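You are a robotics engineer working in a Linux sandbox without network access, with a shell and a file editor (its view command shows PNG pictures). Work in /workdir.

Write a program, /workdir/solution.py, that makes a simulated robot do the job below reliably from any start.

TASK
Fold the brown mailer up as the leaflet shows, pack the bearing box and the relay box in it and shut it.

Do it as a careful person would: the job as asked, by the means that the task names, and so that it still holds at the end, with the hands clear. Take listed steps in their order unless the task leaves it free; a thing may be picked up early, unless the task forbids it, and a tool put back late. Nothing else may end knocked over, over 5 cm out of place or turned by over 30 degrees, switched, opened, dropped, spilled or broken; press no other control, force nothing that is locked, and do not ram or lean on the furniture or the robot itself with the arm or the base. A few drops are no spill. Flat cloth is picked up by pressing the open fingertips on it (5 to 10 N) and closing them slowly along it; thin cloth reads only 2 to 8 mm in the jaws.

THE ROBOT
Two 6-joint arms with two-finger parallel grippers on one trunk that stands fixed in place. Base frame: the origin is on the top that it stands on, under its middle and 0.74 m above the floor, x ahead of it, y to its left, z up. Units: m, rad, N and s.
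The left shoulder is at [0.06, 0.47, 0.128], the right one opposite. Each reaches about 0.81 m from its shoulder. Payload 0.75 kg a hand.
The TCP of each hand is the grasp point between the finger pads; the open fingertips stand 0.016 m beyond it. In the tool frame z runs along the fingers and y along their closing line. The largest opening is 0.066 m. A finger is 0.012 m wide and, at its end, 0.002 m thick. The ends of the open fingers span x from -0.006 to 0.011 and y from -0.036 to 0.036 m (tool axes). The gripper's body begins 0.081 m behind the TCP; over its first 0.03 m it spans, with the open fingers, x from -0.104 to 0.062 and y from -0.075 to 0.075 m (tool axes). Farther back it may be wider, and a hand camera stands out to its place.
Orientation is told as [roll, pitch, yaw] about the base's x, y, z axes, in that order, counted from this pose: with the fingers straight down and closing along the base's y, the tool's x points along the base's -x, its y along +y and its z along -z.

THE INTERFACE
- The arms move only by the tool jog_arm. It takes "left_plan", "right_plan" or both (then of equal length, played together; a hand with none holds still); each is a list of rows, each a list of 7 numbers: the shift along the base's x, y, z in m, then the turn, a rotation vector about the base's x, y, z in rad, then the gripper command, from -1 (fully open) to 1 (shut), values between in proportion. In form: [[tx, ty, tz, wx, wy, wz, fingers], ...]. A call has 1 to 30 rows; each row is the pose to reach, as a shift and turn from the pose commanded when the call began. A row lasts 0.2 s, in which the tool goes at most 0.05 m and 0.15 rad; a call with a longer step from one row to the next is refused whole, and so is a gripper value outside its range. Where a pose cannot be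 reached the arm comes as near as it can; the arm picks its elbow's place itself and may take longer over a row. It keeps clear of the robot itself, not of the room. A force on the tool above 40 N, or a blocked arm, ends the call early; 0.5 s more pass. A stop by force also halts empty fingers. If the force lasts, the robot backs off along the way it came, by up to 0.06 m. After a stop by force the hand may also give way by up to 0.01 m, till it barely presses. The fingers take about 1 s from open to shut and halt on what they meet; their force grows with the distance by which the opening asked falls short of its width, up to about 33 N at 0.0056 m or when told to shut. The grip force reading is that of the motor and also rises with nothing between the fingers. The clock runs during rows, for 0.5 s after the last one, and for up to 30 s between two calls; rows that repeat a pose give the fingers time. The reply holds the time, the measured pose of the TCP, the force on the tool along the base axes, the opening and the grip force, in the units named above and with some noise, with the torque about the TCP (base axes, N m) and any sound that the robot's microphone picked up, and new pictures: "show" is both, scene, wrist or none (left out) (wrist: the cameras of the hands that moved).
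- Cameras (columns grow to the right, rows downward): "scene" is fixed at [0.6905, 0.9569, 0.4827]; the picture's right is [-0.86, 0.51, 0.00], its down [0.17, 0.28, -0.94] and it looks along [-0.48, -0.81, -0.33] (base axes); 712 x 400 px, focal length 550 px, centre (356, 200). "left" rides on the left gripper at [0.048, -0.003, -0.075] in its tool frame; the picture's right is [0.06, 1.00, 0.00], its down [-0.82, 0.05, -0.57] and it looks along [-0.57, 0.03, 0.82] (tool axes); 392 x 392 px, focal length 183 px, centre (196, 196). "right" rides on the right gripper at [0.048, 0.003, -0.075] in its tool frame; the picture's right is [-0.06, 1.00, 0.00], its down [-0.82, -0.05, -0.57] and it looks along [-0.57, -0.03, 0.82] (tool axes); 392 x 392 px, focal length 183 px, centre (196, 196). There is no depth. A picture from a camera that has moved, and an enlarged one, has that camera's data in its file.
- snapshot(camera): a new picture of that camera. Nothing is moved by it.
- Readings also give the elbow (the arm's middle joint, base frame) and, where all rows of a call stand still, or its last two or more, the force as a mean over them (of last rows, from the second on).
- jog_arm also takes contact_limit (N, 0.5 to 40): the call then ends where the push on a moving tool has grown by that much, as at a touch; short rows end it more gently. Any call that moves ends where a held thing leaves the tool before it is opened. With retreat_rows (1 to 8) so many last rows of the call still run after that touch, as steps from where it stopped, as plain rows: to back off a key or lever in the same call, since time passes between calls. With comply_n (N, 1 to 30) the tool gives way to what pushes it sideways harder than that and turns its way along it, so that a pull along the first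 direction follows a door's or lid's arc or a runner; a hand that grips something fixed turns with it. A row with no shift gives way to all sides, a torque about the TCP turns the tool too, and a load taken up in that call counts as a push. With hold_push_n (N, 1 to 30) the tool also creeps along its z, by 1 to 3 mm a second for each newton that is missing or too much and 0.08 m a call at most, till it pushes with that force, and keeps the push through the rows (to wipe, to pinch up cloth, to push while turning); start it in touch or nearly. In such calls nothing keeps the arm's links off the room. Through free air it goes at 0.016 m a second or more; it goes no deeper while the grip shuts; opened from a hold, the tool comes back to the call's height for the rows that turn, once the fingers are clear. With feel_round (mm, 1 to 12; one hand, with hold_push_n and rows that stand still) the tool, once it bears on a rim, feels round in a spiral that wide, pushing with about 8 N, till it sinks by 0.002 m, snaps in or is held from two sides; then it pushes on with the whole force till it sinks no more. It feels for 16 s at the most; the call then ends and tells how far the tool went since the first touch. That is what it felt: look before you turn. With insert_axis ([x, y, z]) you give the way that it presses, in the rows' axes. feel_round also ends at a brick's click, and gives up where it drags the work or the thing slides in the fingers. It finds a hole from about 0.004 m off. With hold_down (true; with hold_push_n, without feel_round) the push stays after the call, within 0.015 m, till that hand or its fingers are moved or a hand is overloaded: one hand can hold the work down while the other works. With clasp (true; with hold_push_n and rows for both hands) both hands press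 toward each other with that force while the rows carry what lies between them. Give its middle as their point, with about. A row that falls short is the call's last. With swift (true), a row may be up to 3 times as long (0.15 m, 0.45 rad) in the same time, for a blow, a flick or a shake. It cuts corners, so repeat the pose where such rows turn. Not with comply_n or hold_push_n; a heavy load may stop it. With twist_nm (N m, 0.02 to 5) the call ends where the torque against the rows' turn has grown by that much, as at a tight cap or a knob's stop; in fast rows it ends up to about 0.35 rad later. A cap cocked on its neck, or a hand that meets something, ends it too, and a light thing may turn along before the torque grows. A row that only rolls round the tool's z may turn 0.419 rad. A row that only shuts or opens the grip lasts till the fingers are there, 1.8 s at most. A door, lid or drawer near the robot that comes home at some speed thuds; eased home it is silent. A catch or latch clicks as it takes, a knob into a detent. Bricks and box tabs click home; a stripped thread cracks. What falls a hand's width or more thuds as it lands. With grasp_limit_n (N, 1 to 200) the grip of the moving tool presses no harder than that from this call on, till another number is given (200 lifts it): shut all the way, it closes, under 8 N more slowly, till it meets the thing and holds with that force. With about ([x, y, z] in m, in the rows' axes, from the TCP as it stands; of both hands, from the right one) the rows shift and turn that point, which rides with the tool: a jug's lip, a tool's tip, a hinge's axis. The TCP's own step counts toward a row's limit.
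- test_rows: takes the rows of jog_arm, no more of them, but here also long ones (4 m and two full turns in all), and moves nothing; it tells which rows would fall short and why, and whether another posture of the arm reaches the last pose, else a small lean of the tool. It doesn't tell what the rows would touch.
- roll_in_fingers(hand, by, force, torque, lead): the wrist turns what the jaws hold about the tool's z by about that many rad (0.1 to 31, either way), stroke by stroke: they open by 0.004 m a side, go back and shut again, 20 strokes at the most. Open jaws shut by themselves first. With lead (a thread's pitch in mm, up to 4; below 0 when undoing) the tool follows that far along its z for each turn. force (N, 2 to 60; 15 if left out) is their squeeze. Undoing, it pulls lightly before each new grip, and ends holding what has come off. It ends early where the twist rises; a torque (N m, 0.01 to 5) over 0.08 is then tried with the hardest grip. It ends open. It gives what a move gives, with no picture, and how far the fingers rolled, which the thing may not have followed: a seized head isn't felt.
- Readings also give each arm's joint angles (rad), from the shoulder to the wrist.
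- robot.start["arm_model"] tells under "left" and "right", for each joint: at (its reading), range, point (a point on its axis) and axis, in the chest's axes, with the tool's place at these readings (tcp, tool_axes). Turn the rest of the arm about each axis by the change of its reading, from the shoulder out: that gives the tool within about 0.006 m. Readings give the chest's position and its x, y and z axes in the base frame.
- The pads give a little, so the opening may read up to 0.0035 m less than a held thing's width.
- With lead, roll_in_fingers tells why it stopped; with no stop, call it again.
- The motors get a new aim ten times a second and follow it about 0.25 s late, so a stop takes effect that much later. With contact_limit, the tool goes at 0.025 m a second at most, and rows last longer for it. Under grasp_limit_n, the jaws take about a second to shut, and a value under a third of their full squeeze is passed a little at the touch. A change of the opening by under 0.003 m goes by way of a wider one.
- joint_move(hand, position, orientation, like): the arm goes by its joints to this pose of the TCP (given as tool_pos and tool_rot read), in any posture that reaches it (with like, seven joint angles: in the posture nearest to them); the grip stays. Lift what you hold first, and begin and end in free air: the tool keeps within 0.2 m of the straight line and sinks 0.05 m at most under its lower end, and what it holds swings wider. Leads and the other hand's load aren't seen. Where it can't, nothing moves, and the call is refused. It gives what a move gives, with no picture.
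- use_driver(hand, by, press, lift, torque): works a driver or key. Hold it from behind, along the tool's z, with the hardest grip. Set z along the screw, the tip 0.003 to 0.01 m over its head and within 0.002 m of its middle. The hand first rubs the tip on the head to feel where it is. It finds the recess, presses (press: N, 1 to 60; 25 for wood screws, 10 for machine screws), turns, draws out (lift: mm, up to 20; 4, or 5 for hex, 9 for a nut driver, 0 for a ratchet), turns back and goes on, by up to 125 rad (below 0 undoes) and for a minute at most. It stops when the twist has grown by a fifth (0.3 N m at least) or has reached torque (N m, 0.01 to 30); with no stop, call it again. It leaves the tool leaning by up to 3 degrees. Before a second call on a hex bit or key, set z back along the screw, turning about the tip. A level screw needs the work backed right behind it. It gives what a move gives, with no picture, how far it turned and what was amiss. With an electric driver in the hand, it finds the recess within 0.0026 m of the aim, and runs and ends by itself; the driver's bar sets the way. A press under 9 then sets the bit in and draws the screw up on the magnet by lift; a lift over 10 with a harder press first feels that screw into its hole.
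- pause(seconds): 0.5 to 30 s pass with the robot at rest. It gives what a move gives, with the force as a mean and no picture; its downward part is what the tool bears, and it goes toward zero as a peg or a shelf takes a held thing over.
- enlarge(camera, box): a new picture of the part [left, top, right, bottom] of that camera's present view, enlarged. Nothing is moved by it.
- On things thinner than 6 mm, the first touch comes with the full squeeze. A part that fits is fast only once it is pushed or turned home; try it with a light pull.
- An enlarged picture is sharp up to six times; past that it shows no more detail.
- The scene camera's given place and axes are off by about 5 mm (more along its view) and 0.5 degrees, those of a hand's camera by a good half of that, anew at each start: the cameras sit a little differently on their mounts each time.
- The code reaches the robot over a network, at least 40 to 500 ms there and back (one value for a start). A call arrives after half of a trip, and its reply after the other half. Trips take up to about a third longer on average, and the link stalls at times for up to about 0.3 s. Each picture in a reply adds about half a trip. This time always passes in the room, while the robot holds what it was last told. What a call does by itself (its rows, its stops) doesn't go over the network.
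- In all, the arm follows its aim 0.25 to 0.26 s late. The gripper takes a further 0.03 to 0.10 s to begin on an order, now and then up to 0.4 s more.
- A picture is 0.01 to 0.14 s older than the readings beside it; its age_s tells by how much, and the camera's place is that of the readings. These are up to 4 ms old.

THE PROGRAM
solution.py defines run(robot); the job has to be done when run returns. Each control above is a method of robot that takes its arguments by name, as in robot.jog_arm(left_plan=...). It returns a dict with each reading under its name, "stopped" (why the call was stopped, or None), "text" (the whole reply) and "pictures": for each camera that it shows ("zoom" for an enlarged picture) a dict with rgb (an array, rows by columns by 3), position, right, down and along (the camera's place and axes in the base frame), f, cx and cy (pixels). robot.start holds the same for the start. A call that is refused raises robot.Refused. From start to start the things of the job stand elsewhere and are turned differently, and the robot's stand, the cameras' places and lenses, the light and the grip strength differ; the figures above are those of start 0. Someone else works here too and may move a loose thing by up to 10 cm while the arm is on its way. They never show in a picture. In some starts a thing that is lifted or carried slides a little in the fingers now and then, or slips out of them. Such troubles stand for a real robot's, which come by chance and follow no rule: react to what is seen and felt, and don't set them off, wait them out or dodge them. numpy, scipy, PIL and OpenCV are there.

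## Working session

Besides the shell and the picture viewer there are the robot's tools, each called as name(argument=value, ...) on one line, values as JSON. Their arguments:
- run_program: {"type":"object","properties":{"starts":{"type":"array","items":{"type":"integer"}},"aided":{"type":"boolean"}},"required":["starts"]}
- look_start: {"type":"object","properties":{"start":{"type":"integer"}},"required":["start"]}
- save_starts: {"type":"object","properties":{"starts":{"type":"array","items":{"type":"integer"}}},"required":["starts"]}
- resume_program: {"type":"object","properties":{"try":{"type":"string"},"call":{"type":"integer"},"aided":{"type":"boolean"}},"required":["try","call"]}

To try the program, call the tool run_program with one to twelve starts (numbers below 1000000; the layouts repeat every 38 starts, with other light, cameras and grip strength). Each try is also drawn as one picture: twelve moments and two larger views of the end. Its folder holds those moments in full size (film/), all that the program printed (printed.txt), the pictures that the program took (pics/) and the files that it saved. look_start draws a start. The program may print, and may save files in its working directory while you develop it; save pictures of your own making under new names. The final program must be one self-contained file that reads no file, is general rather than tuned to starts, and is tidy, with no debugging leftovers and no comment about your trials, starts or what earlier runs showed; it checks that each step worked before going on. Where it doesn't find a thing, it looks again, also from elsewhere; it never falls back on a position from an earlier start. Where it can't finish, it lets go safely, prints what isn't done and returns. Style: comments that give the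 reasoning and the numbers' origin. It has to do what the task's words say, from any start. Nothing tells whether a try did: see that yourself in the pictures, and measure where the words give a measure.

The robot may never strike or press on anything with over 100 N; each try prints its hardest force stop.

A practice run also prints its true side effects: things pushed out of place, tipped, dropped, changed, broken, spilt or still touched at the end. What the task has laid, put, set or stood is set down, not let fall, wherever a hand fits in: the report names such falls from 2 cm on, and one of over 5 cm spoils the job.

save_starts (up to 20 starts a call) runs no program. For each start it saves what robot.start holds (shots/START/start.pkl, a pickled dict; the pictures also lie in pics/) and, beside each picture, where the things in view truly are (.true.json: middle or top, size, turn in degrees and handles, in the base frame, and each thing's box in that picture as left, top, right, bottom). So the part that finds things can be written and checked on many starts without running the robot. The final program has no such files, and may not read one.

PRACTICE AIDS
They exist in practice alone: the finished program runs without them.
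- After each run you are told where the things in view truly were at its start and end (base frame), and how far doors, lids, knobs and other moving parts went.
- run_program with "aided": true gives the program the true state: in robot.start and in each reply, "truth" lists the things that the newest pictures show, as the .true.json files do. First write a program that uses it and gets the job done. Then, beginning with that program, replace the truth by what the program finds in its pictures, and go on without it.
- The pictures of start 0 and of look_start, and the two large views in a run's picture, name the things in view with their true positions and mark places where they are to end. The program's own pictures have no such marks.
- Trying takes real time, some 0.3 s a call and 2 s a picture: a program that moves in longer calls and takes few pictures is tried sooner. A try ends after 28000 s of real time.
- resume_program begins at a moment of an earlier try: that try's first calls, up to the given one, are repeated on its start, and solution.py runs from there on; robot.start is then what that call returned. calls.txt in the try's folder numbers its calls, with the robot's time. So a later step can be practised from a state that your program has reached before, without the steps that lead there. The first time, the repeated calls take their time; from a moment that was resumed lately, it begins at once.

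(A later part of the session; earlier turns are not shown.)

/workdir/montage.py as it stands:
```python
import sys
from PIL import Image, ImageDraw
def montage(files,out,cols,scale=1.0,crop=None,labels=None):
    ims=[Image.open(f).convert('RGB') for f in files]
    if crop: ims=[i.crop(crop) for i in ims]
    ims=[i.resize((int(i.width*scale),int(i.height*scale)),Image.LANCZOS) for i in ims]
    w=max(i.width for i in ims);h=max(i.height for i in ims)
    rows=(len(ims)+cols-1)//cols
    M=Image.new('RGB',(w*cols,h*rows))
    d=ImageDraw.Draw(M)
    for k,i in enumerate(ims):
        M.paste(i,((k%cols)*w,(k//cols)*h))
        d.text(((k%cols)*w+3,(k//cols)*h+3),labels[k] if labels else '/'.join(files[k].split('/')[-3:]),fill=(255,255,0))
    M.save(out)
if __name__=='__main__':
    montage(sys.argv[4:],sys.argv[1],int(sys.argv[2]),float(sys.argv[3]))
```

View /workdir/runs/121_start11410/film.png

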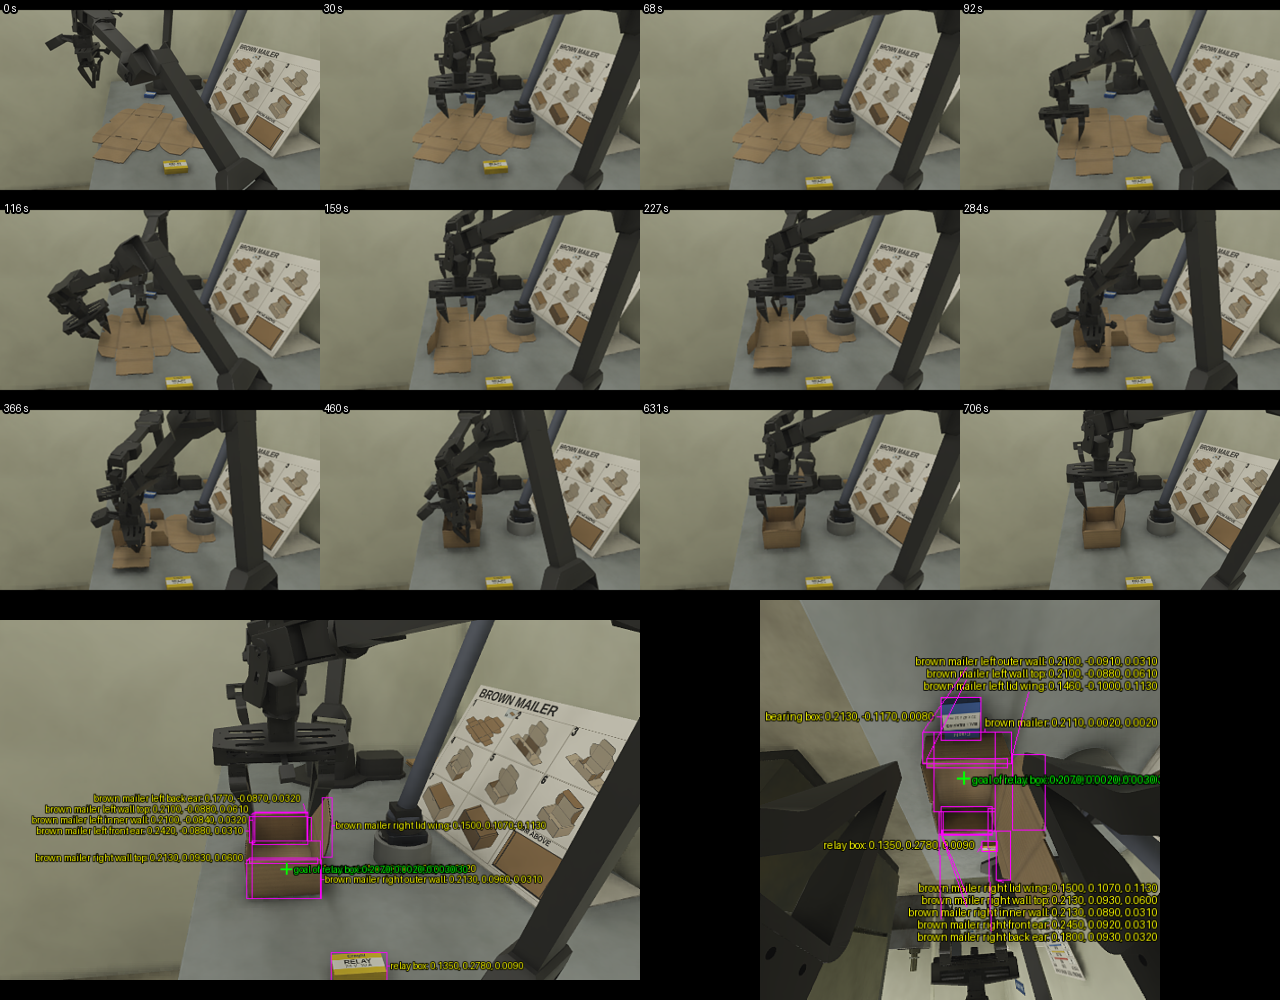

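```bash
cd /workdir && sed -n 1,240p src/p4_job.py; sed -n 283,312p runs/121_start11410/calls.txt | cut -c1-220
```

```text
# ------------------------------------------------------------------- the job

class Crease(namedtuple("Crease", "panel x y along_x along_y length")):
    """A point on a crease of the flat blank, the way out to the panel's edge, and how far that is."""

    def goal(self, out, z, lean, gap, finger, push_out=0, push_up=0):
        x, y = self.along_x, self.along_y
        return Goal(self.x + out * x, self.y + out * y, z, 90 * x, lean * x, lean * y, gap, finger,
                    (push_out * x, push_out * y, push_up))


FRONT = Crease("front", 45, -54, 0, -1, 59.5)
BACK_EAR = Crease("back ear", 90, 79, 1, 0, 50.8)
INNER = Crease("inner", 159.1, 0, 1, 0, 58.4)
WALL_TOP = Goal(90.5, -8, 62, 90, 44, 0, 12, -1)    # one fingertip on a side wall, one outside it
PIVOT = (0, 52, 0)              # middle of the smallest circle round the flat blank
BERTH = 33                      # each box's place, to either side of the tray's middle
CLEAR_OF_MAST = 327             # the flap ends 277 mm behind the middle, the mast's foot 40 mm ahead
KEEP_OUT = 116                  # the robot lets no fingertip nearer to a shoulder's axis
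PICK_SPOT = (240, 20)           # beside the tray, where a hand can turn freely


def part_way(start, end, share):
    """A pose of the blank between two others, turning about its pivot."""
    yaw = yaw_of(start) + share * wrap(yaw_of(end) - yaw_of(start))
    pivot = carry(start, PIVOT) * (1 - share) + carry(end, PIVOT) * share
    return on_table(*(pivot - carry(on_table(0, 0, yaw), PIVOT))[:2], yaw)


def front_grip(angle, gap, x, height, out=0, **more):
    """Jaws astride the front wall when that is folded by angle."""
    y, z = -54 - height * cos(angle), HALF_CARD + height * sin(angle)
    return Goal(x, y, z, 0, out, angle - 90, gap, **more)


def ear_grip(angle, gap, above=0, **more):
    """Jaws on the back ear when the back wall is raised by angle.

    The hand has room to turn along for 80 degrees; for the rest the ear pivots between the pads.
    """
    back = max(50 - angle, -30)
    y = 54 + 36 * cos(angle) - 26 * sin(angle) + above * sin(back)
    z = HALF_CARD + 36 * sin(angle) + 26 * cos(angle) + above * cos(back)
    return Goal(90, y, z, 90, 0, back, gap, **more)


class Job(Rig):
    """The steps. Each checks its result in new pictures and tries again a few times."""

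    def __init__(self, robot):
        super().__init__(robot)
        self.seen = {}              # for each small box, the hand on its side and its last place
        self.holder = None          # the hand that holds the tray by a wall's top
        self.first_x = None         # how far ahead the blank was found

    @property
    def safe_x(self):
        """The table may end 120 mm past the blank's middle; this keeps the whole floor on it."""
        return min(BENCH[0, 3], self.first_x + 60)

    def moved(self, arm, goal, frame):
        """A goal for a mailer that lay at frame, told in the present mailer's frame."""
        return arm.goal_of(arm.pose_of(goal, frame), self.mailer.frame, **goal._asdict())

    # ---- the small boxes

    @staticmethod
    def on_box(arm, item, place):
        """Shut fingertips on a box on the table, the gripper's long side away from the lid."""
        mirror = (arm.side, 1, 1)
        away = lifted(place - arm.points[0, :2]) @ BENCH[:3, :3] * mirror
        # Near the shoulder the hand leans away from it, or the gripper would meet the arm's base.
        lean = np.clip((260 - norm(away)) / 3, 0, 42)
        off_middle = max(lean / 4, KEEP_OUT - norm(away))
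        x, y, _ = carry(inverse(BENCH), lifted(place)) * mirror + off_middle * unit(away)
        spin = -90 if y > 60 else 90
        if norm(away) < KEEP_OUT + OPEN / 2:    # only jaws that close along the base's rim fit here
            spin = np.degrees(np.arctan2(-away[1], -away[0]))
        return Goal(x, y, item.size[2] + 2, spin, *(lean * unit(away))[:2], 0)

    def sight(self, arm, item, goal):
        """Look for a box from this goal. The hand goes there high up and wide of the lid."""
        def zone(spots):
            return (abs(spots - (170, 310 * arm.side)) < (290, 210)).all(-1)

        last, way = self.here(arm, BENCH), []
        if norm((goal.place - last.place)[:2]) > 40 or abs(goal.spin - last.spin) > 30:
            way = [last.but(z=max(last.z, 100))] + [g.but(x=max(g.x, 230), z=125) for g in (last, goal)]
        self.go({arm: way + [goal]}, 150, dwell=1, trim=0.7, frame=BENCH)
        return find_item(self.hand_view(arm), item, zone)

    def find(self, item):
        """Spot a box from afar, then measure it from close above, where the hand stays."""
        first, place = self.seen[item]
        lookouts = (Goal(230, -20, 130, -90, -12), Goal(230, 100, 130, -90, -15),
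                    Goal(250, -110, 150, -90, -15), Goal(210, 20, 150))
        for arm in (first, self.other(first)):
            for lookout in (None, *lookouts):
                if lookout:
                    found = self.sight(arm, item, lookout)
                    place = found and found.place
                for _ in range(3):
                    if place is not None:
                        found = self.sight(arm, item, self.on_box(arm, item, place).by(z=45, gap=OPEN))
                        if found and norm(found.place - arm.points[0, :2]) < KEEP_OUT - 36:  # half a diagonal
                            raise Failed("the %s lies out of reach at an arm's base" % item.name)
                        if found and found.misfit < SHARP and norm(found.place - place) < 30:
                            self.seen[item] = arm, found.place
                            return arm, found
                        place = found and found.place
                place = None
        raise Failed("the %s was not found" % item.name)

    def slide(self, arm, route, frame):
        """Slide a box under a fingertip: the pad grips its top better than the ground does."""
        self.press({arm: route[0]}, (0, 0, -9), frame)
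        for start, end in zip(route, route[1:]):
            drag = 3 * unit(end.place - start.place) - 9 * Z_AXIS
            self.go({arm: [start.toward(end, share).but(spin=route[0].spin, push=drag)
                           for share in (0.2, 1)]}, 60, dwell=1, frame=frame)
        self.lift([arm], 40, frame)

    def shift(self, arm, item, places):
        """Slide a box along places; one that lies at the arm's base is only drawn away from it."""
        away = places[0] - arm.points[0, :2]
        if norm(away) < KEEP_OUT + OPEN / 2:
            places = [places[0], arm.points[0, :2] + 175 * unit(away)]
        self.slide(arm, [self.on_box(arm, item, place) for place in places], BENCH)
        self.seen[item] = arm, places[-1]

    def clear_way(self, target):
        """Slide aside any box that lies where the blank or the fingers will pass."""
        frames = [part_way(self.mailer.frame, target, share) for share in np.linspace(0, 1, 30)]
        frames += [on_table(x, 0, 90) for x in np.linspace(min(200, target[0, 3]), 335, 8)]
        free = np.ones((1200, 1200), np.uint8)      # mm, with the base's origin in the middle
        for frame in frames:
            for outline in Mailer(frame).outlines():
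                cv2.fillPoly(free, [np.int32(outline[:, 1::-1] + 600)], 0)
        room = cv2.distanceTransform(free, cv2.DIST_L2, 5)
        for item, side in zip(ITEMS, (-1, 1)):
            self.seen[item] = self.left if side * self.mailer.frame[1, 0] > 0 else self.right, None
            for _ in range(5):
                arm, (_, place, _) = self.find(item)
                if room[tuple(np.int32(place + 600))] > 46:     # half a diagonal and 10 mm
                    break
                spots = grid(np.arange(min(place[0], self.first_x - 70), max(place[0], self.first_x + 90), 5),
                             arm.side * np.arange(170, 390, 5))
                lack = np.maximum(0, 64 - room[tuple(np.int32(spots + 600).T)])
                lack += np.maximum(0, 170 - norm(spots - arm.points[0, :2]))
                self.shift(arm, item, [place, spots[np.argmin(norm(spots - place) + 10 * lack)]])
            else:
                raise Failed("the %s lies in the way" % item.name)
            self.go({arm: [arm.goal.but(z=110), Goal(230, 0, 125, arm.goal.spin)]}, 150, frame=BENCH)
            self.stand_back([arm])

    def pack(self):
        """Put each box in the nearer free half; one that is missed or lost is sought anew."""
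        side = self.seen[ITEMS[0]][0].side
        for item, x in zip(ITEMS, (BERTH * side, -BERTH * side)):
            for _ in range(8):
                arm = self.pick(item)
                if arm:
                    self.put_in(arm, item, x * arm.side)
                    if self.settle(arm, item, x * arm.side):
                        break
            else:
                raise Failed("the %s is not packed" % item.name)

    def pick(self, item):
        """Bring a box beside the tray and grip it across its width; gives the hand, or None."""
        arm, found = self.find(item)
        spot = carry(BENCH, (PICK_SPOT[0] * arm.side, PICK_SPOT[1], 0))[:2]
        if norm(found.place - spot) > 30:
            # A box that lies behind the lid's wing goes outward first.
            corner = [(found.place[0], spot[1])] if abs(found.place[1]) < abs(spot[1]) - 15 else []
            self.shift(arm, item, [found.place, *corner, spot])
            return None
        period = 90 if item.size[0] == item.size[1] else 180

        def grasp(sighting, spin):
            x, y, _ = carry(inverse(BENCH), lifted(sighting.place))
            spin += wrap((sighting.yaw - 90) * arm.side - spin, period)
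            # Gripped 3 mm off its middle, the box will leave more room for the flap.
            return Goal(x * arm.side - 3 * cos(spin), y - 3 * sin(spin), 3, spin)

        goal = grasp(found, 90)
        again = self.sight(arm, item, goal.by(z=40))
        if not again or again.misfit > SHARP or norm(again.place - found.place) > 15:
            return None
        goal = grasp(again, goal.spin)
        self.go({arm: [goal.by(z=22), goal, goal.but(gap=0)]}, 60, dwell=3, frame=BENCH)
        if self.holds(arm, item):
            return arm
        self.go({arm: [self.here(arm, BENCH, gap=OPEN), goal.by(z=60)]}, frame=BENCH)
        return None

    @staticmethod
    def holds(arm, item):
        """The pads give, so the opening reads up to 3.5 mm less than the box's width."""
        return -5 < arm.width - item.size[1] < 3

    def put_in(self, arm, item, x):
        """Carry the box low, lift it just over the wall and set it down in its half of the tray."""
        down = Goal(x, 0, 5, 90, gap=0)
        self.go({arm: [self.here(arm).by(z=14), Goal(215, -5, 17, 90, gap=0), Goal(160, -5, 17, 90, gap=0)]},
                trim=0.7)
        if self.holds(arm, item):
            self.go({arm: [down.but(x=145, y=-5, z=80), down.but(y=-5, z=80), down.but(z=25)]}, trim=0.7)
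        if self.holds(arm, item):
            self.go({arm: down}, 25)
        release = self.here(arm, gap=item.size[1] + 9)
        self.go({arm: release}, dwell=2)
        self.go({arm: [release.by(z=20), release.but(y=-6, z=95)]})

    def settle(self, arm, item, x):
        """Look into the tray and nudge the box clear of where wings and flap go; False if not there."""
        def local(spots):
            return carry(inverse(self.mailer.frame), lifted(spots))[..., :2] * (arm.side, 1)

        above, berth = Goal(x, -6, 95, 90), np.array([x, 3])
        for last in (False, False, True):
            self.go({arm: [arm.goal.but(z=95), above]}, dwell=1)
            self.look([arm], move=False)
            found = find_item(self.views[0], item, lambda spots: (abs(local(spots)) < (88, 56)).all(-1), 3)
            if last or not found or norm(local(found.place) - berth) < 7.5:
                break
            place = local(found.place)
            top = Goal(*np.clip(place, (-55, -22), (55, 28)), item.size[2] + 3, 90, 0, -15, 0)
            self.hold(self.other(arm))      # or the tray would slide along
            self.slide(arm, [top, top.by(*(berth - place))], self.mailer.frame)
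            self.let_go(self.other(arm))
        self.go({arm: above.but(x=160, y=-30, z=130)})
        self.stand_back([arm])
        return bool(found)

    # ---- the blank

    def fetch_blank(self):
283 585.6 s jog_arm
284 585.8 s snapshot
285 587.8 s jog_arm
286 589.1 s jog_arm
287 590.1 s jog_arm
288 591.6 s jog_arm
289 593.1 s jog_arm
290 596.6 s jog_arm
291 596.9 s snapshot
292 598.9 s jog_arm
293 600.2 s jog_arm
294 601.1 s jog_arm
295 603.7 s jog_arm
296 605.3 s jog_arm
297 607.2 s jog_arm
298 607.4 s snapshot
299 609.3 s jog_arm
300 609.5 s snapshot
301 613.5 s jog_arm
302 615.9 s jog_arm
303 618.4 s jog_arm
304 619.5 s jog_arm
305 621.7 s jog_arm
306 623.0 s jog_arm
307 624.3 s jog_arm
308 624.5 s snapshot
309 624.9 s enlarge
310 627.1 s jog_arm
311 630.6 s jog_arm
312 635.6 s jog_arm
```

```bash
cd /workdir && ls runs/121_start11410/pics/*.png | tail -32 | head -20; cat src/p3_move.py
```

```text
runs/121_start11410/pics/295_right.png
runs/121_start11410/pics/296_zoom.png
runs/121_start11410/pics/309_right.png
runs/121_start11410/pics/310_zoom.png
runs/121_start11410/pics/319_right.png
runs/121_start11410/pics/320_zoom.png
runs/121_start11410/pics/324_left.png
runs/121_start11410/pics/325_right.png
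runs/121_start11410/pics/326_zoom.png
runs/121_start11410/pics/328_right.png
runs/121_start11410/pics/335_right.png
runs/121_start11410/pics/343_right.png
runs/121_start11410/pics/345_right.png
runs/121_start11410/pics/353_right.png
runs/121_start11410/pics/354_zoom.png
runs/121_start11410/pics/359_right.png
runs/121_start11410/pics/361_right.png
runs/121_start11410/pics/363_right.png
runs/121_start11410/pics/366_right.png
runs/121_start11410/pics/369_right.png


# -------------------------------------------------------------------- moving

NO_PUSH = (0, 0, 0)
OPEN = 66


class Goal(namedtuple("Goal", "x y z spin out back gap finger push",
                      defaults=(0, 0, 0, OPEN, 0, NO_PUSH))):
    """A pose of the fingertips, told for the left hand; the right hand mirrors it in x.

    At spin 0 the jaws close along y, at 90 along x. The hand leans away from the
    mailer's middle by out and toward the lid by back. finger says which point is
    meant: 0 is between the fingertips; 1 is the front (spin 0) or outer (spin 90)
    fingertip and -1 the other one. push is the force to exert there.
    """

    def but(self, **changes):
        return self._replace(**changes)

    def by(self, x=0, y=0, z=0, **changes):
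        return self._replace(x=self.x + x, y=self.y + y, z=self.z + z, **changes)

    def toward(self, other, share):
        return Goal(*(a + (np.asarray(b) - a) * share for a, b in zip(self, other)))

    @property
    def place(self):
        return np.array(self[:3], float)

    @property
    def axes(self):
        return Rotation.from_euler("XYZ", [-self.back, self.out, self.spin], True).as_matrix()

    @property
    def point(self):
        """The point that is meant, in tool axes: the fingertips end 16 mm beyond the TCP."""
        return np.array([2.5, self.finger * self.gap / 2, 16])


def leaning(axes):
    back, out, spin = Rotation.from_matrix(axes).as_euler("XYZ", True)
    return dict(spin=wrap(spin - 40) + 40, out=out, back=-back)


class Arm:
    """One arm's kinematics, with its sag, friction and softness made up for."""

    JOINTS = [0, 1, 3, 4, 5, 6]                              # the third reading is no joint
    SAG = np.array([0, 2.8, 2, 12, 8, 0]) * 1e-3             # rad per N m of own weight
    FRICTION = np.array([3, 9, 8, 4.5, 4.7, 3.5]) * 1e-3     # rad by which a joint trails
    SOFTNESS = np.array([20, 3.8, 4, 16, 26, 100]) * 1e-3    # rad per N m of load
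    BACKMOST = -0.22    # rad; a wall can stand so near that the upper arm meets it at -0.3

    def __init__(self, start, name):
        self.name, self.side, self.mark = name, *((1, "+") if name == "left" else (-1, "-"))
        model = start["arm_model"][name]
        chest = pose(np.array(start["chest axes"]).T, np.array(start["chest position"]) * 1000)
        self.zero = np.array(model["at"])[self.JOINTS]
        self.range = np.array(model["range"])[self.JOINTS]
        self.points = carry(chest, np.array(model["point"])[self.JOINTS] * 1000)
        self.axes = unit(np.array(model["axis"])[self.JOINTS] @ chest[:3, :3].T)
        axes = Rotation.from_matrix(chest[:3, :3] @ np.array(model["tool_axes"]).T).as_matrix()
        self.tool = pose(axes, carry(chest, np.array(model["tcp"]) * 1000))
        self.offsets, self.mount = np.zeros(6), np.eye(4)    # found by Rig.calibrate
        self.goal = Goal(0, 0, 0)
        self.read(start)
        self.rest()
        self.commanded = self.forward(self.joints - 0.8 * self.sag(self.joints))[0]

    def forward(self, joints):
        """The tool's pose, and each joint's point and axis."""
        frame, points, axes = np.eye(4), [], []
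        for point, axis, angle in zip(self.points, self.axes, joints - self.zero):
            points.append(carry(frame, point))
            axes.append(frame[:3, :3] @ axis)
            frame = frame @ hinge(point, axis * angle)
        return frame @ self.tool, np.array(points), np.array(axes)

    def solve(self, target, joints):
        for _ in range(40):
            tool, points, axes = self.forward(joints)
            error = np.r_[(target - tool)[:3, 3] / 1000, turn_between(tool, target)]
            if abs(error).max() < 1e-5:
                break
            slopes = np.c_[np.cross(axes, tool[:3, 3] - points) / 1000, axes]
            step = np.linalg.solve(slopes @ slopes.T + 1e-6 * np.eye(6), slopes @ error)
            joints = joints + step * min(1, 0.4 / abs(step).max())
        return joints

    def sag(self, joints):
        tool, points, axes = self.forward(joints)
        masses = ((1, 0.8, 0.3 * points[1] + 0.7 * points[2]), (2, 0.75, (points[2] + points[4]) / 2),
                  (5, 0.9, points[4] + 90 * tool[:3, 2] - 10 * tool[:3, 0]))
        return self.SAG * sum((np.cross(centre - points, -9.81e-3 * kg * Z_AXIS) * axes).sum(1)
                              * (np.arange(6) <= link) for link, kg, centre in masses)

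    def read(self, reply):
        axes = Rotation.from_euler("xyz", reply[self.name + "_tool_rot"]).as_matrix() * (-1, 1, -1)
        self.reading = pose(axes, np.array(reply[self.name + "_tool_pos"]) * 1000)
        coarse = np.array(reply[self.name + "_joint angles"])[self.JOINTS]
        fine = self.solve(self.reading, coarse)
        self.joints = fine if abs(fine - coarse).max() < 0.02 else coarse
        self.width = reply[self.name + "_grip_width"] * 1000
        self.actual = self.forward(self.joints + self.offsets)[0]

    def rest(self):
        """Take the place where the hand is as its aim."""
        self.aim, self.aimed_joints = self.actual, self.joints
        self.goal = self.goal.but(push=NO_PUSH)
        self.lead, self.bias = np.zeros(6), np.zeros(3)

    def pose_of(self, goal, frame):
        flip = np.array([self.side, 1, 1])
        axes = flip[:, None] * goal.axes * (1, -self.side, -1)
        return frame @ pose(axes, goal.place * flip - axes @ (goal.point * (1, self.side, 1)))

    def goal_of(self, tool, frame, **changes):
        goal, flip, local = self.goal.but(**changes), np.array([self.side, 1, 1]), inverse(frame) @ tool
        x, y, z = carry(local, goal.point * (1, self.side, 1)) * flip
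        axes = flip[:, None] * local[:3, :3] * (1, -self.side, -1)
        return goal.but(x=x, y=y, z=z, **leaning(axes))

    def hulls(self):
        """Corners of boxes round the gripper, the wrist and the forearm."""
        points, cube = self.forward(self.joints + self.offsets)[1], grid(*[(-35, 35)] * 3)
        body = np.r_[grid((-104, 62), (-75, 75), (-81, -150)), grid((0,), (-36, 36), (16,))]
        links = ((carry(self.actual, (0, 0, -150)), points[4]), (points[4], points[2]))
        return [carry(self.actual, body)] + [np.r_[a + cube, b + cube] for a, b in links]

    def command(self, goal, frame):
        """The pose to ask for so that the fingertips truly reach the goal and push there."""
        for _ in range(6):
            self.goal, self.aim = goal, self.pose_of(goal, frame)
            target = pose(self.aim[:3, :3], self.aim[:3, 3] + self.bias)
            joints = self.solve(target, self.aimed_joints + self.offsets) - self.offsets
            # Leaning the hand inward brings the upper arm forward, about degree for degree.
            strain = np.degrees(self.BACKMOST - joints[1])
            if strain < 0.3:
                break
            goal = goal.but(out=goal.out - min(20, strain))
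        joints = np.clip(joints, self.range[:, 0] + 0.05, self.range[:, 1] - 0.05)
        self.lead = np.clip(self.lead + 5 * (joints - self.aimed_joints), -self.FRICTION, self.FRICTION)
        self.aimed_joints = joints
        tool, points, axes = self.forward(joints + self.offsets)
        force = frame[:3, :3] @ np.multiply(goal.push, (self.side, 1, 1))
        levers = (carry(tool, goal.point * (1, self.side, 1)) - points) / 1000
        torques = (np.cross(levers, force) * axes).sum(1)
        return self.forward(joints + self.lead - self.sag(joints) + self.SOFTNESS * torques)[0]


# Where the mailer is worked on: between the arms, its lid toward the robot, and
# just far enough out for a hand that leans back by 57 degrees to clear the mast.
BENCH = on_table(210, 0, 90)
HOME = Goal(160, -10, 130, out=15)    # clear of the mailer in any shape, and in full view of it


class Rig:
    """The two arms and the cameras, and what is believed about the mailer."""

    def __init__(self, robot):
        self.robot = robot
        self.arms = self.left, self.right = Arm(robot.start, "left"), Arm(robot.start, "right")
        self.scene = View(robot.start["pictures"]["scene"], camera_pose(robot.start["pictures"]["scene"]))
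        self.mailer = Mailer(BENCH)
        self.tones, self.views = {}, []
        self.clicks = self.stops = 0

    def other(self, arm):
        return self.right if arm is self.left else self.left

    def call(self, control, **arguments):
        reply = getattr(self.robot, control)(**arguments)
        self.clicks += sum(line.count("click") for line in reply["text"].splitlines()
                           if line.startswith("heard"))
        if "left_tool_pos" in reply:
            for arm in self.arms:
                arm.read(reply)
        return reply

    def wait(self, seconds):
        self.call("pause", seconds=seconds)

    def here(self, arm, frame=None, **changes):
        """The hand's last goal, moved to where the fingertips have really got."""
        frame = self.mailer.frame if frame is None else frame
        x, y, z = arm.goal_of(arm.actual, frame).place
        return arm.goal_of(arm.aim, frame).but(x=x, y=y, z=z).but(**changes)

    def go(self, plans, speed=125, dwell=0, trim=0, frame=None, **options):
        """Move hands through their goals at speed mm/s; False if something stopped them.

        dwell is the number of rows (0.2 s) to stay at the end. With trim, that share
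        of the error left at the end is taken off the moves that follow.
        """
        frame = self.mailer.frame if frame is None else frame
        paths = {}
        for arm, goals in plans.items():
            goals, paths[arm] = [goals] if isinstance(goals, Goal) else goals, []
            last = arm.goal_of(arm.aim, frame, finger=goals[0].finger)
            for goal in goals:
                # A row takes at most 7.5 degrees, 14 mm of opening and 8 N.
                count = int(0.999 * max(
                    norm(goal.place - last.place) * 5 / speed, abs(goal.gap - last.gap) / 14,
                    norm(np.subtract(goal[3:6], last[3:6])) / 7.5,
                    norm(np.subtract(goal.push, last.push)) / 8)) + 1
                paths[arm] += [last.toward(goal, (k + 1) / count) for k in range(count)]
                last = goal
        count = max(map(len, paths.values())) + dwell
        rows = [{arm: (arm.command(path[min(k, len(path) - 1)], frame), arm.goal.gap)
                 for arm, path in paths.items()} for k in range(count)]
        arrived = self.play(rows, options)
        for arm in plans:
            if arrived:
                arm.bias = np.clip(arm.bias + trim * (arm.aim - arm.actual)[:3, 3], -25, 25)
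        return arrived

    def play(self, rows, options):
        """Send rows, each {arm: (pose, opening)}, in calls of 30."""
        while rows:
            rows = self.in_short_steps(rows)
            batch, plans = rows[:30], {}
            for arm in batch[0]:
                plans[arm.name + "_plan"] = [
                    np.r_[(row[arm][0] - arm.commanded)[:3, 3] / 1000,
                          turn_between(arm.commanded, row[arm][0]),
                          np.clip(1 - 2 * row[arm][1] / OPEN, -1, 1)].round(6).tolist() for row in batch]
            reply = self.call("jog_arm", **plans, **options)
            if not reply["stopped"] and "out of reach" not in reply["text"]:
                for arm in batch[0]:
                    arm.commanded = batch[-1][arm][0]
                rows = rows[30:]
                continue
            standing = {arm: (arm.commanded, arm.goal.gap) for arm in self.arms}
            for arm in self.arms:
                arm.commanded = arm.reading
            # A panel that gives way between the jaws is reported as a lost hold: carry on.
            lost = re.search(r"row (\d+).*left the tool", reply["text"])
            if not lost:
                for arm in self.arms:
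                    arm.rest()
                self.stops += 1
                if self.stops > 3:
                    raise Failed("the hands keep being stopped")
                return False
            rows = [{**standing, **row} for row in rows[min(int(lost[1]), len(rows) - 1):]]
        return True

    @staticmethod
    def in_short_steps(rows):
        """Split every step that exceeds the interface's 50 mm or 0.15 rad."""
        result, last = [], {arm: arm.commanded for arm in rows[0]}
        for row in rows:
            moves = {arm: (turn_between(last[arm], row[arm][0]), (row[arm][0] - last[arm])[:3, 3])
                     for arm in row}
            count = int(max(max(norm(spin) / 0.147, norm(shift) / 49) for spin, shift in moves.values())) + 1
            for share in np.arange(1, count + 1) / count:
                result.append({arm: (pose(turn(spin * share) @ last[arm][:3, :3],
                                          last[arm][:3, 3] + shift * share), row[arm][1])
                               for arm, (spin, shift) in moves.items()})
            last = {arm: row[arm][0] for arm in row}
        return result

    def press(self, goals, force, frame=None):
        """Set fingertips down on a surface and press; the joints' give sets the force."""
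        frame = self.mailer.frame if frame is None else frame
        for height in (30, 20, 20):
            self.go({arm: [goal.by(z=height), goal.by(z=8)] for arm, goal in goals.items()},
                    trim=0.6, frame=frame)
            if all(norm((arm.aim - arm.actual)[:2, 3]) < 2.5 for arm in goals):
                break
        self.go({arm: [goal.by(z=1), goal.but(push=(0, 0, -8))] for arm, goal in goals.items()},
                20, frame=frame)
        for arm in goals:
            # Aiming at where the surface turned out to be is no way back up: the friction stays as it is.
            lead = arm.lead
            arm.command(self.here(arm, frame), frame)
            arm.lead = lead
        self.go({arm: arm.goal.but(push=force) for arm in goals}, frame=frame)

    def lift(self, arms, height=40, frame=None, **options):
        """Take the push off first, or the hand's spring would flick the work away."""
        eased = {arm: self.here(arm, frame, push=NO_PUSH) for arm in arms}
        self.go({arm: [goal, goal.by(z=height)] for arm, goal in eased.items()}, frame=frame, **options)

    def hand_view(self, arm):
        picture = self.call("snapshot", camera=arm.name)["pictures"][arm.name]
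        camera = arm.actual @ inverse(arm.reading) @ camera_pose(picture) @ arm.mount
        return View(picture, camera, self.tones.get(arm.name), self.other(arm).hulls()[:1])

    def scene_view(self, middle=None):
        """The scene camera, enlarged to 0.9 mm a pixel like a hand's camera."""
        middle = carry(self.mailer.frame, (0, 30, 60)) if middle is None else middle
        half = np.array([320, 180]) * self.scene.focal / norm(middle - self.scene.camera[:3, 3])
        half = np.minimum(half, self.scene.centre)
        pixel = np.clip(self.scene.project(middle), half, 2 * self.scene.centre - half)
        box = [int(value) for value in (*(pixel - half), *(pixel + half))]
        picture = self.call("enlarge", camera="scene", box=box)["pictures"]["zoom"]
        hulls = self.left.hulls() + self.right.hulls()
        return View(picture, self.scene.camera, self.tones.get("scene"), hulls)

    def stand_back(self, arms):
        self.go({arm: HOME for arm in arms}, 175, dwell=1, trim=0.5, frame=BENCH)

    def look(self, arms, expected=None, move=True, wary=False):
        """Update the belief from these hands' cameras and the scene camera; gives the creases' angles."""
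        if move:
            self.stand_back(arms)
        for enough in (0.38, 0.35, 0.3):
            self.views = [self.hand_view(arm) for arm in arms] + [self.scene_view()]
            mailer, agreement = recognise(self.views, self.mailer, expected or {}, wary)
            if agreement > enough:
                self.mailer = mailer
                return mailer.angles
            self.go({arm: self.here(arm).by(z=25) for arm in arms}, dwell=1)
        raise Failed("the mailer was not found in the expected shape")

    def calibrate(self):
        """Find the blank, and from views of it the arms' joint offsets and the cameras' mounts."""
        for attempt in range(3):
            self.go({arm: Goal(170, 30 - 40 * attempt, 170) for arm in self.arms}, dwell=1, frame=BENCH)
            self.tones = {}
            views = [self.hand_view(arm) for arm in self.arms] + [self.scene_view(BENCH[:3, 3])]
            self.tones = {name: view.tone for name, view in zip(("left", "right", "scene"), views)}
            self.mailer = scan_place(views, Mailer(on_table(190, 0, 0)), 125 + 50 * attempt, 180)
            shots = []
            for goal in (Goal(170, 0, 130, 70, 5, -10), Goal(130, 30, 100, 40, 25, 15), Goal(150, 20, 120),
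                         Goal(130, 0, 80, -35, 20, -20), Goal(150, 10, 110, -70, 15, 5), HOME):
                self.go({arm: goal for arm in self.arms}, dwell=1, trim=0.5, frame=BENCH)
                for arm in self.arms:
                    view = self.hand_view(arm)
                    on_tool = inverse(arm.actual) @ view.camera @ inverse(arm.mount)
                    shots.append((arm, arm.joints, on_tool, view))
            self.fit_arms(shots, (15, 0.06))
            if self.fit_arms(shots, (4, 0.015)):
                view = self.scene_view()
                fit_camera(view, self.mailer, (6, 0.012))
                self.scene.camera = view.camera
                return
            for arm in self.arms:
                arm.offsets, arm.mount = np.zeros(6), np.eye(4)
        raise Failed("the flat mailer was not found")

    def fit_arms(self, shots, doubt):
        """One round of the calibration; True if most views agree on the result."""
        blank, seen = self.mailer, []
        for arm, joints, on_tool, view in shots:
            if fit_camera(view, blank, doubt).mean() > 0.3:
                edges = find_edges(view, blank, 3)
                seen.append((arm, joints, on_tool, view.camera, edges.points[::4], edges.slopes[::4]))
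        # The errors to expect: joint offsets, mount shift, mount turn; then the blank's place.
        scale = np.array(([0.015] * 3 + [0.05] * 3 + [2] * 3 + [0.005] * 3) * 2 + [15, 15, 3])

        def misfit(state):
            values = state * scale
            for arm, own in zip(self.arms, values[:24].reshape(2, 12)):
                arm.offsets, arm.mount = own[:6], pose(turn(own[9:]), own[6:9])
            self.mailer = blank.shifted(*values[24:])
            moved, errors = self.mailer.frame @ inverse(blank.frame), [state]
            for arm, joints, on_tool, camera, points, slopes in seen:
                model = arm.forward(joints + arm.offsets)[0] @ on_tool @ arm.mount
                errors.append(((carry(camera @ inverse(model) @ moved, points) - points) * slopes).sum(1))
            return np.concatenate(errors)

        errors = misfit(least_squares(misfit, np.zeros(27), loss="soft_l1", max_nfev=30).x)
        for arm, joints, on_tool, view in shots:
            view.camera = arm.forward(joints + arm.offsets)[0] @ on_tool @ arm.mount
        for arm in self.arms:
            arm.aim = arm.actual = arm.forward(arm.joints + arm.offsets)[0]
        return len(seen) >= len(shots) - 2 and errors.std() < 1.5
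```

```bash
cd /workdir && P=runs/121_start11410/pics; python3 montage.py /tmp/m.png 4 1 $P/343_right.png $P/345_right.png $P/353_right.png $P/359_right.png $P/361_right.png $P/363_right.png $P/366_right.png $P/369_right.png $P/371_right.png $P/373_right.png $P/377_right.png $P/379_right.png 2>&1 | tail -2; ls; ls dev
```

```text
__pycache__
dev
mk.sh
mkp.sh
mks.sh
mkw.sh
montage.py
ortho.py
pics
runs
shots
show.sh
solution.py
src
src_067
src_074
start0
__pycache__
blank.py
cal1.py
cal2.py
dry.py
ed.py
fmax.py
fn1.py
fw.py
h.py
ident.py
ident2.py
ident3.py
ident4.py
inside.py
job.py
job_old.py
k1.py
kin.py
lay.py
lay2.py
mid.py
pin.py
pin2.py
probe1.py
pst.py
scan.py
seq.py
slipear.py
sol.py
sol_069.py
sol_075.py
sol_076.py
sol_081.py
sol_089.py
sol_111.py
sol_121.py
swing.py
tl.py
vi.py
vl.py
```

View /tmp/m.png

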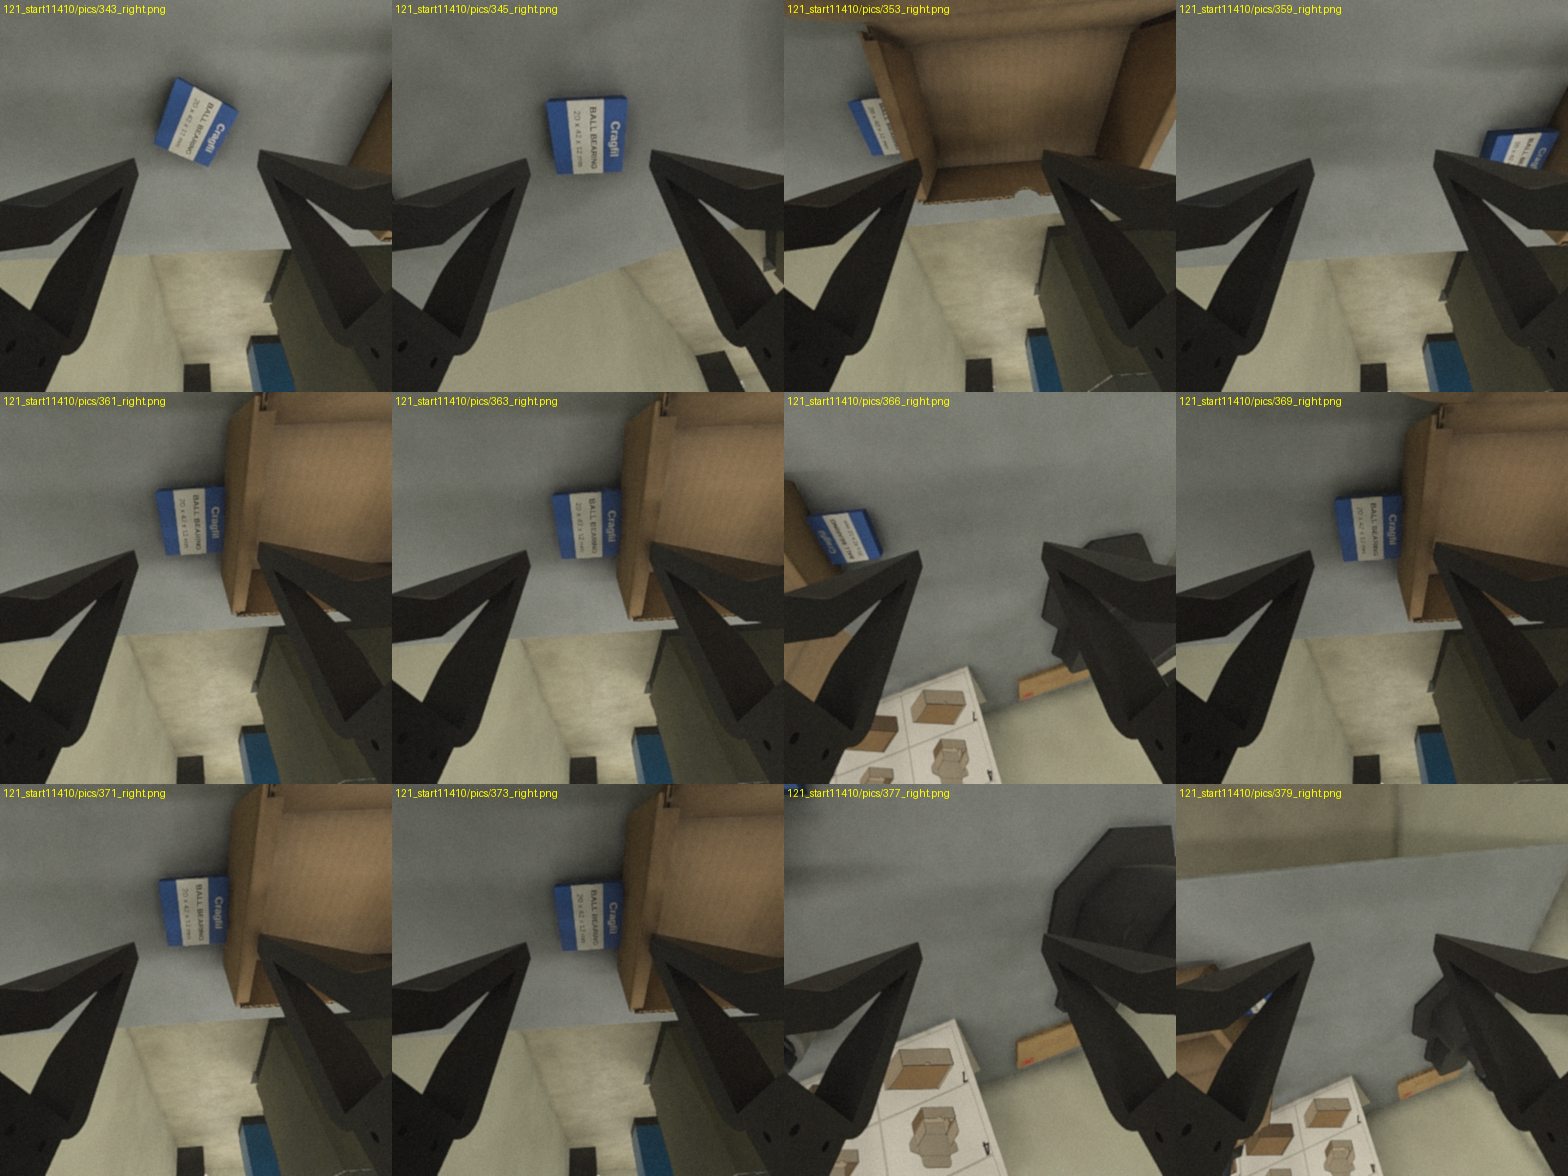

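```bash
cd /workdir && cat > solution.py <<'E'
def run(robot):
    print(robot.start["text"])
    robot.snapshot(camera="right")
E
sed -n '/^def find_item/,$p' src/p2_see.py; grep -n "SHARP\|^ITEMS\|^Item\|Sighting" src/p[1-3]*.py
```

```text
def find_item(view, item, zone, floor=0.0):
    """The best match for a small box that lies in zone (a test on places), or None.

    The white label splits its coloured top, so patches less than a box's length
    apart are joined, and the hull round them is compared with the box's outline.
    """
    mask = cv2.morphologyEx(np.uint8(item_pixels(view, item)), cv2.MORPH_OPEN, np.ones((2, 2)))
    pixels = np.argwhere(mask)[:, ::-1] - 1.0       # an even kernel shifts the mask by a pixel
    spots = view.on_plane(pixels, floor + item.size[2] * 0.7)[:, :2]
    pixels, spots = pixels[zone(spots)], spots[zone(spots)]
    corners = grid((-0.5, 0.5), (-0.5, 0.5), (0, 1)) * item.size + Z_AXIS * floor
    ways = np.c_[cos(np.arange(0, 360, 10)), sin(np.arange(0, 360, 10))].T
    matches = []
    for _ in range(5):
        if len(spots) < 20:
            break
        seeds = spots[::len(spots) // 20]
        middle = max(seeds, key=lambda seed: (norm(spots - seed) < 40).sum())
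        middle = spots[norm(spots - middle) < 70].mean(0)
        near = norm(spots - middle) < 70
        extent = (pixels[near] @ ways).max(0)
        pixels, spots = pixels[~near], spots[~near]

        def misfit(place):
            # Blur takes up to 3 pixels off the coloured patches, all round.
            excess = (view.project(carry(on_table(*place), corners)) @ ways).max(0) - extent
            return excess - np.clip(excess.mean(), 0, 3)

        best = min((least_squares(misfit, [*middle, yaw], loss="soft_l1", max_nfev=25)
                    for yaw in (0, 45, 90, 135)), key=lambda result: result.cost)
        pixel = norm(lifted(middle) - view.camera[:3, 3]) / view.focal
        matches.append(Sighting(pixel * np.sqrt(np.mean(best.fun ** 2)), best.x[:2], best.x[2]))
    return min((found for found in matches if found.misfit < 22),
               key=lambda found: found.misfit, default=None)
src/p2_see.py:253:Item = namedtuple("Item", "name size hue")
src/p2_see.py:254:ITEMS = (Item("bearing box", (48, 48, 16), "blue"), Item("relay box", (62, 36, 17), "yellow"))
src/p2_see.py:263:Sighting = namedtuple("Sighting", "misfit place yaw")
src/p2_see.py:264:SHARP = 1.8     # misfit in mm below which a box has been seen whole
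src/p2_see.py:298:        matches.append(Sighting(pixel * np.sqrt(np.mean(best.fun ** 2)), best.x[:2], best.x[2]))
```

resume_program(try="121_start11410", call=303)

```text
start 11410: the program ran to its end; ended at 619 s after 1 calls; force stops 0; side effects: spare bearing was dropped, not set down; bearing box was let fall 7 cm into its place; picture: runs/122_start11410/film.png
truly, at the start (base frame, m): brown mailer middle [0.227, -0.049, 0.002], turned 66.0 degrees; bearing box middle [0.149, -0.353, 0.008], turned -23.0 degrees; brown mailer inside top [0.224, -0.048, 0.003], turned 66.0 degrees; relay box middle [0.131, 0.211, 0.009], turned 179.0 degrees; brown mailer right front ear middle [0.349, 0.021, 0.002], turned to -0.0 degrees (shut 90.0, open 0.0); brown mailer right outer wall middle [0.277, 0.063, 0.002], turned to -0.0 degrees (shut 90.0, open 0.0); brown mailer right wall top middle [0.291, 0.093, 0.002], turned to 0.0 degrees (shut 90.0, open 0.0); brown mailer front wall middle [0.304, -0.083, 0.002], turned to 0.0 degrees (shut 90.0, open 0.0); brown mailer right inner wall middle [0.304, 0.123, 0.002], turned to 0.0 degrees (shut 90.0, open 0.0); brown mailer right back ear middle [0.198, 0.088, 0.002], turned to 0.0 degrees (shut 90.0, open 0.0); brown mailer back wall middle [0.151, -0.015, 0.002], turned to -0.0 degrees (shut 90.0, open 0.0); brown mailer left front ear middle [0.256, -0.186, 0.002], turned to -0.0 degrees (shut 90.0, open 0.0); brown mailer left outer wall middle [0.178, -0.162, 0.002], turned to -0.0 degrees (shut 90.0, open 0.0); brown mailer right lid wing middle [0.118, 0.113, 0.002], turned to 0.0 degrees (shut 90.0, open 0.0); brown mailer lid middle [0.076, 0.018, 0.002], turned to -0.0 degrees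 (shut 90.0, open 0.0); brown mailer left wall top middle [0.164, -0.192, 0.002], turned to 0.0 degrees (shut 90.0, open 0.0)
truly, at the end (base frame, m): brown mailer middle [0.211, 0.002, 0.002], turned 89.0 degrees; bearing box middle [0.213, -0.117, 0.008], turned 0.0 degrees; brown mailer inside top [0.207, 0.002, 0.003], turned 89.0 degrees; relay box middle [0.135, 0.278, 0.009], turned 178.0 degrees; brown mailer left wall top middle [0.21, -0.088, 0.061], turned to 88.7 degrees (shut 90.0, open 0.0); brown mailer left inner wall middle [0.21, -0.084, 0.032], turned to 90.6 degrees (shut 90.0, open 0.0); brown mailer left outer wall middle [0.21, -0.091, 0.031], turned to 89.5 degrees (shut 90.0, open 0.0); brown mailer left front ear middle [0.242, -0.088, 0.031], turned to 89.4 degrees (shut 90.0, open 0.0); brown mailer left back ear middle [0.177, -0.087, 0.032], turned to 89.4 degrees (shut 90.0, open 0.0); brown mailer lid middle [0.148, 0.003, 0.113], turned to 0.2 degrees (shut 90.0, open 0.0); brown mailer front wall middle [0.267, 0.001, 0.031], turned to 86.4 degrees (shut 90.0, open 0.0); brown mailer left lid wing middle [0.146, -0.1, 0.113], turned to 0.4 degrees (shut 90.0, open 0.0); brown mailer right lid wing middle [0.15, 0.107, 0.113], turned to 0.6 degrees (shut 90.0, open 0.0); brown mailer back wall middle [0.155, 0.003, 0.031], turned to 85.1 degrees (shut 90.0, open 0.0); brown mailer right wall top middle [0.213, 0.093, 0.06], turned to 92.9 degrees (shut 90.0, open 0.0); brown mailer right outer wall middle [0.213, 0.096, 0.031], turned to 89.5 degrees (shut 90.0, open 0.0)
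truly, parts that move: brown mailer right front ear turns from 90 (shut) to 0 (open) degrees: -0 at the start, -42.4 to 157.5 on the way, 89.4 at the end; brown mailer right outer wall turns from 90 (shut) to 0 (open) degrees: -0 at the start, -0.2 to 90.6 on the way, 89.5 at the end; brown mailer right wall top turns from 90 (shut) to 0 (open) degrees: 0 at the start, 0 to 97.9 on the way, 92.9 at the end; brown mailer front wall turns from 90 (shut) to 0 (open) degrees: 0 at the start, 0 to 151.9 on the way, 86.4 at the end; brown mailer right inner wall turns from 90 (shut) to 0 (open) degrees: 0 at the start, -0.1 to 109.3 on the way, 86.4 at the end; brown mailer right back ear turns from 90 (shut) to 0 (open) degrees: 0 at the start, 0 to 172 on the way, 89.4 at the end; brown mailer back wall turns from 90 (shut) to 0 (open) degrees: -0 at the start, -0.1 to 92.6 on the way, 85.1 at the end; brown mailer left front ear turns from 90 (shut) to 0 (open) degrees: -0 at the start, -42.4 to 158.6 on the way, 89.4 at the end
time_s: 618.4
left_tool_pos: [0.2229, 0.1678, 0.1447]
left_tool_rot: [0.024, -0.227, -1.592]
left_force: [4.3, -4.4, 3.0]
left_moment: [0.25, 0.22, -0.05]
left_grip_width: 0.066
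left_grip_force: 0.1
left_joint angles: [1.018, -0.138, 0.0, 2.028, 0.119, 1.051, -0.621]
left_elbow: [0.0689, 0.4551, 0.4331]
right_tool_pos: [0.2163, -0.0461, 0.0919]
right_tool_rot: [0.021, 0.016, -0.04]
right_force: [4.7, 14.8, -1.0]
right_moment: [0.34, 0.01, -0.06]
right_grip_width: 0.0
right_grip_force: 23.1
right_joint angles: [1.208, 0.37, 0.0, 1.522, 0.023, 1.236, 1.239]
right_elbow: [0.1181, -0.3172, 0.386]
right joints allow a turn about the tool's z of: [1.745, -4.189]
chest position: [-0.0001, 0.0, 0.128]
chest axes: [[1.0, 0.0, 0.0], [0.0, 1.0, 0.0], [0.0, 0.0, 1.0]]
stopped in row 10 (right hand): the held thing left the tool; the commanded pose is now the measured one
```

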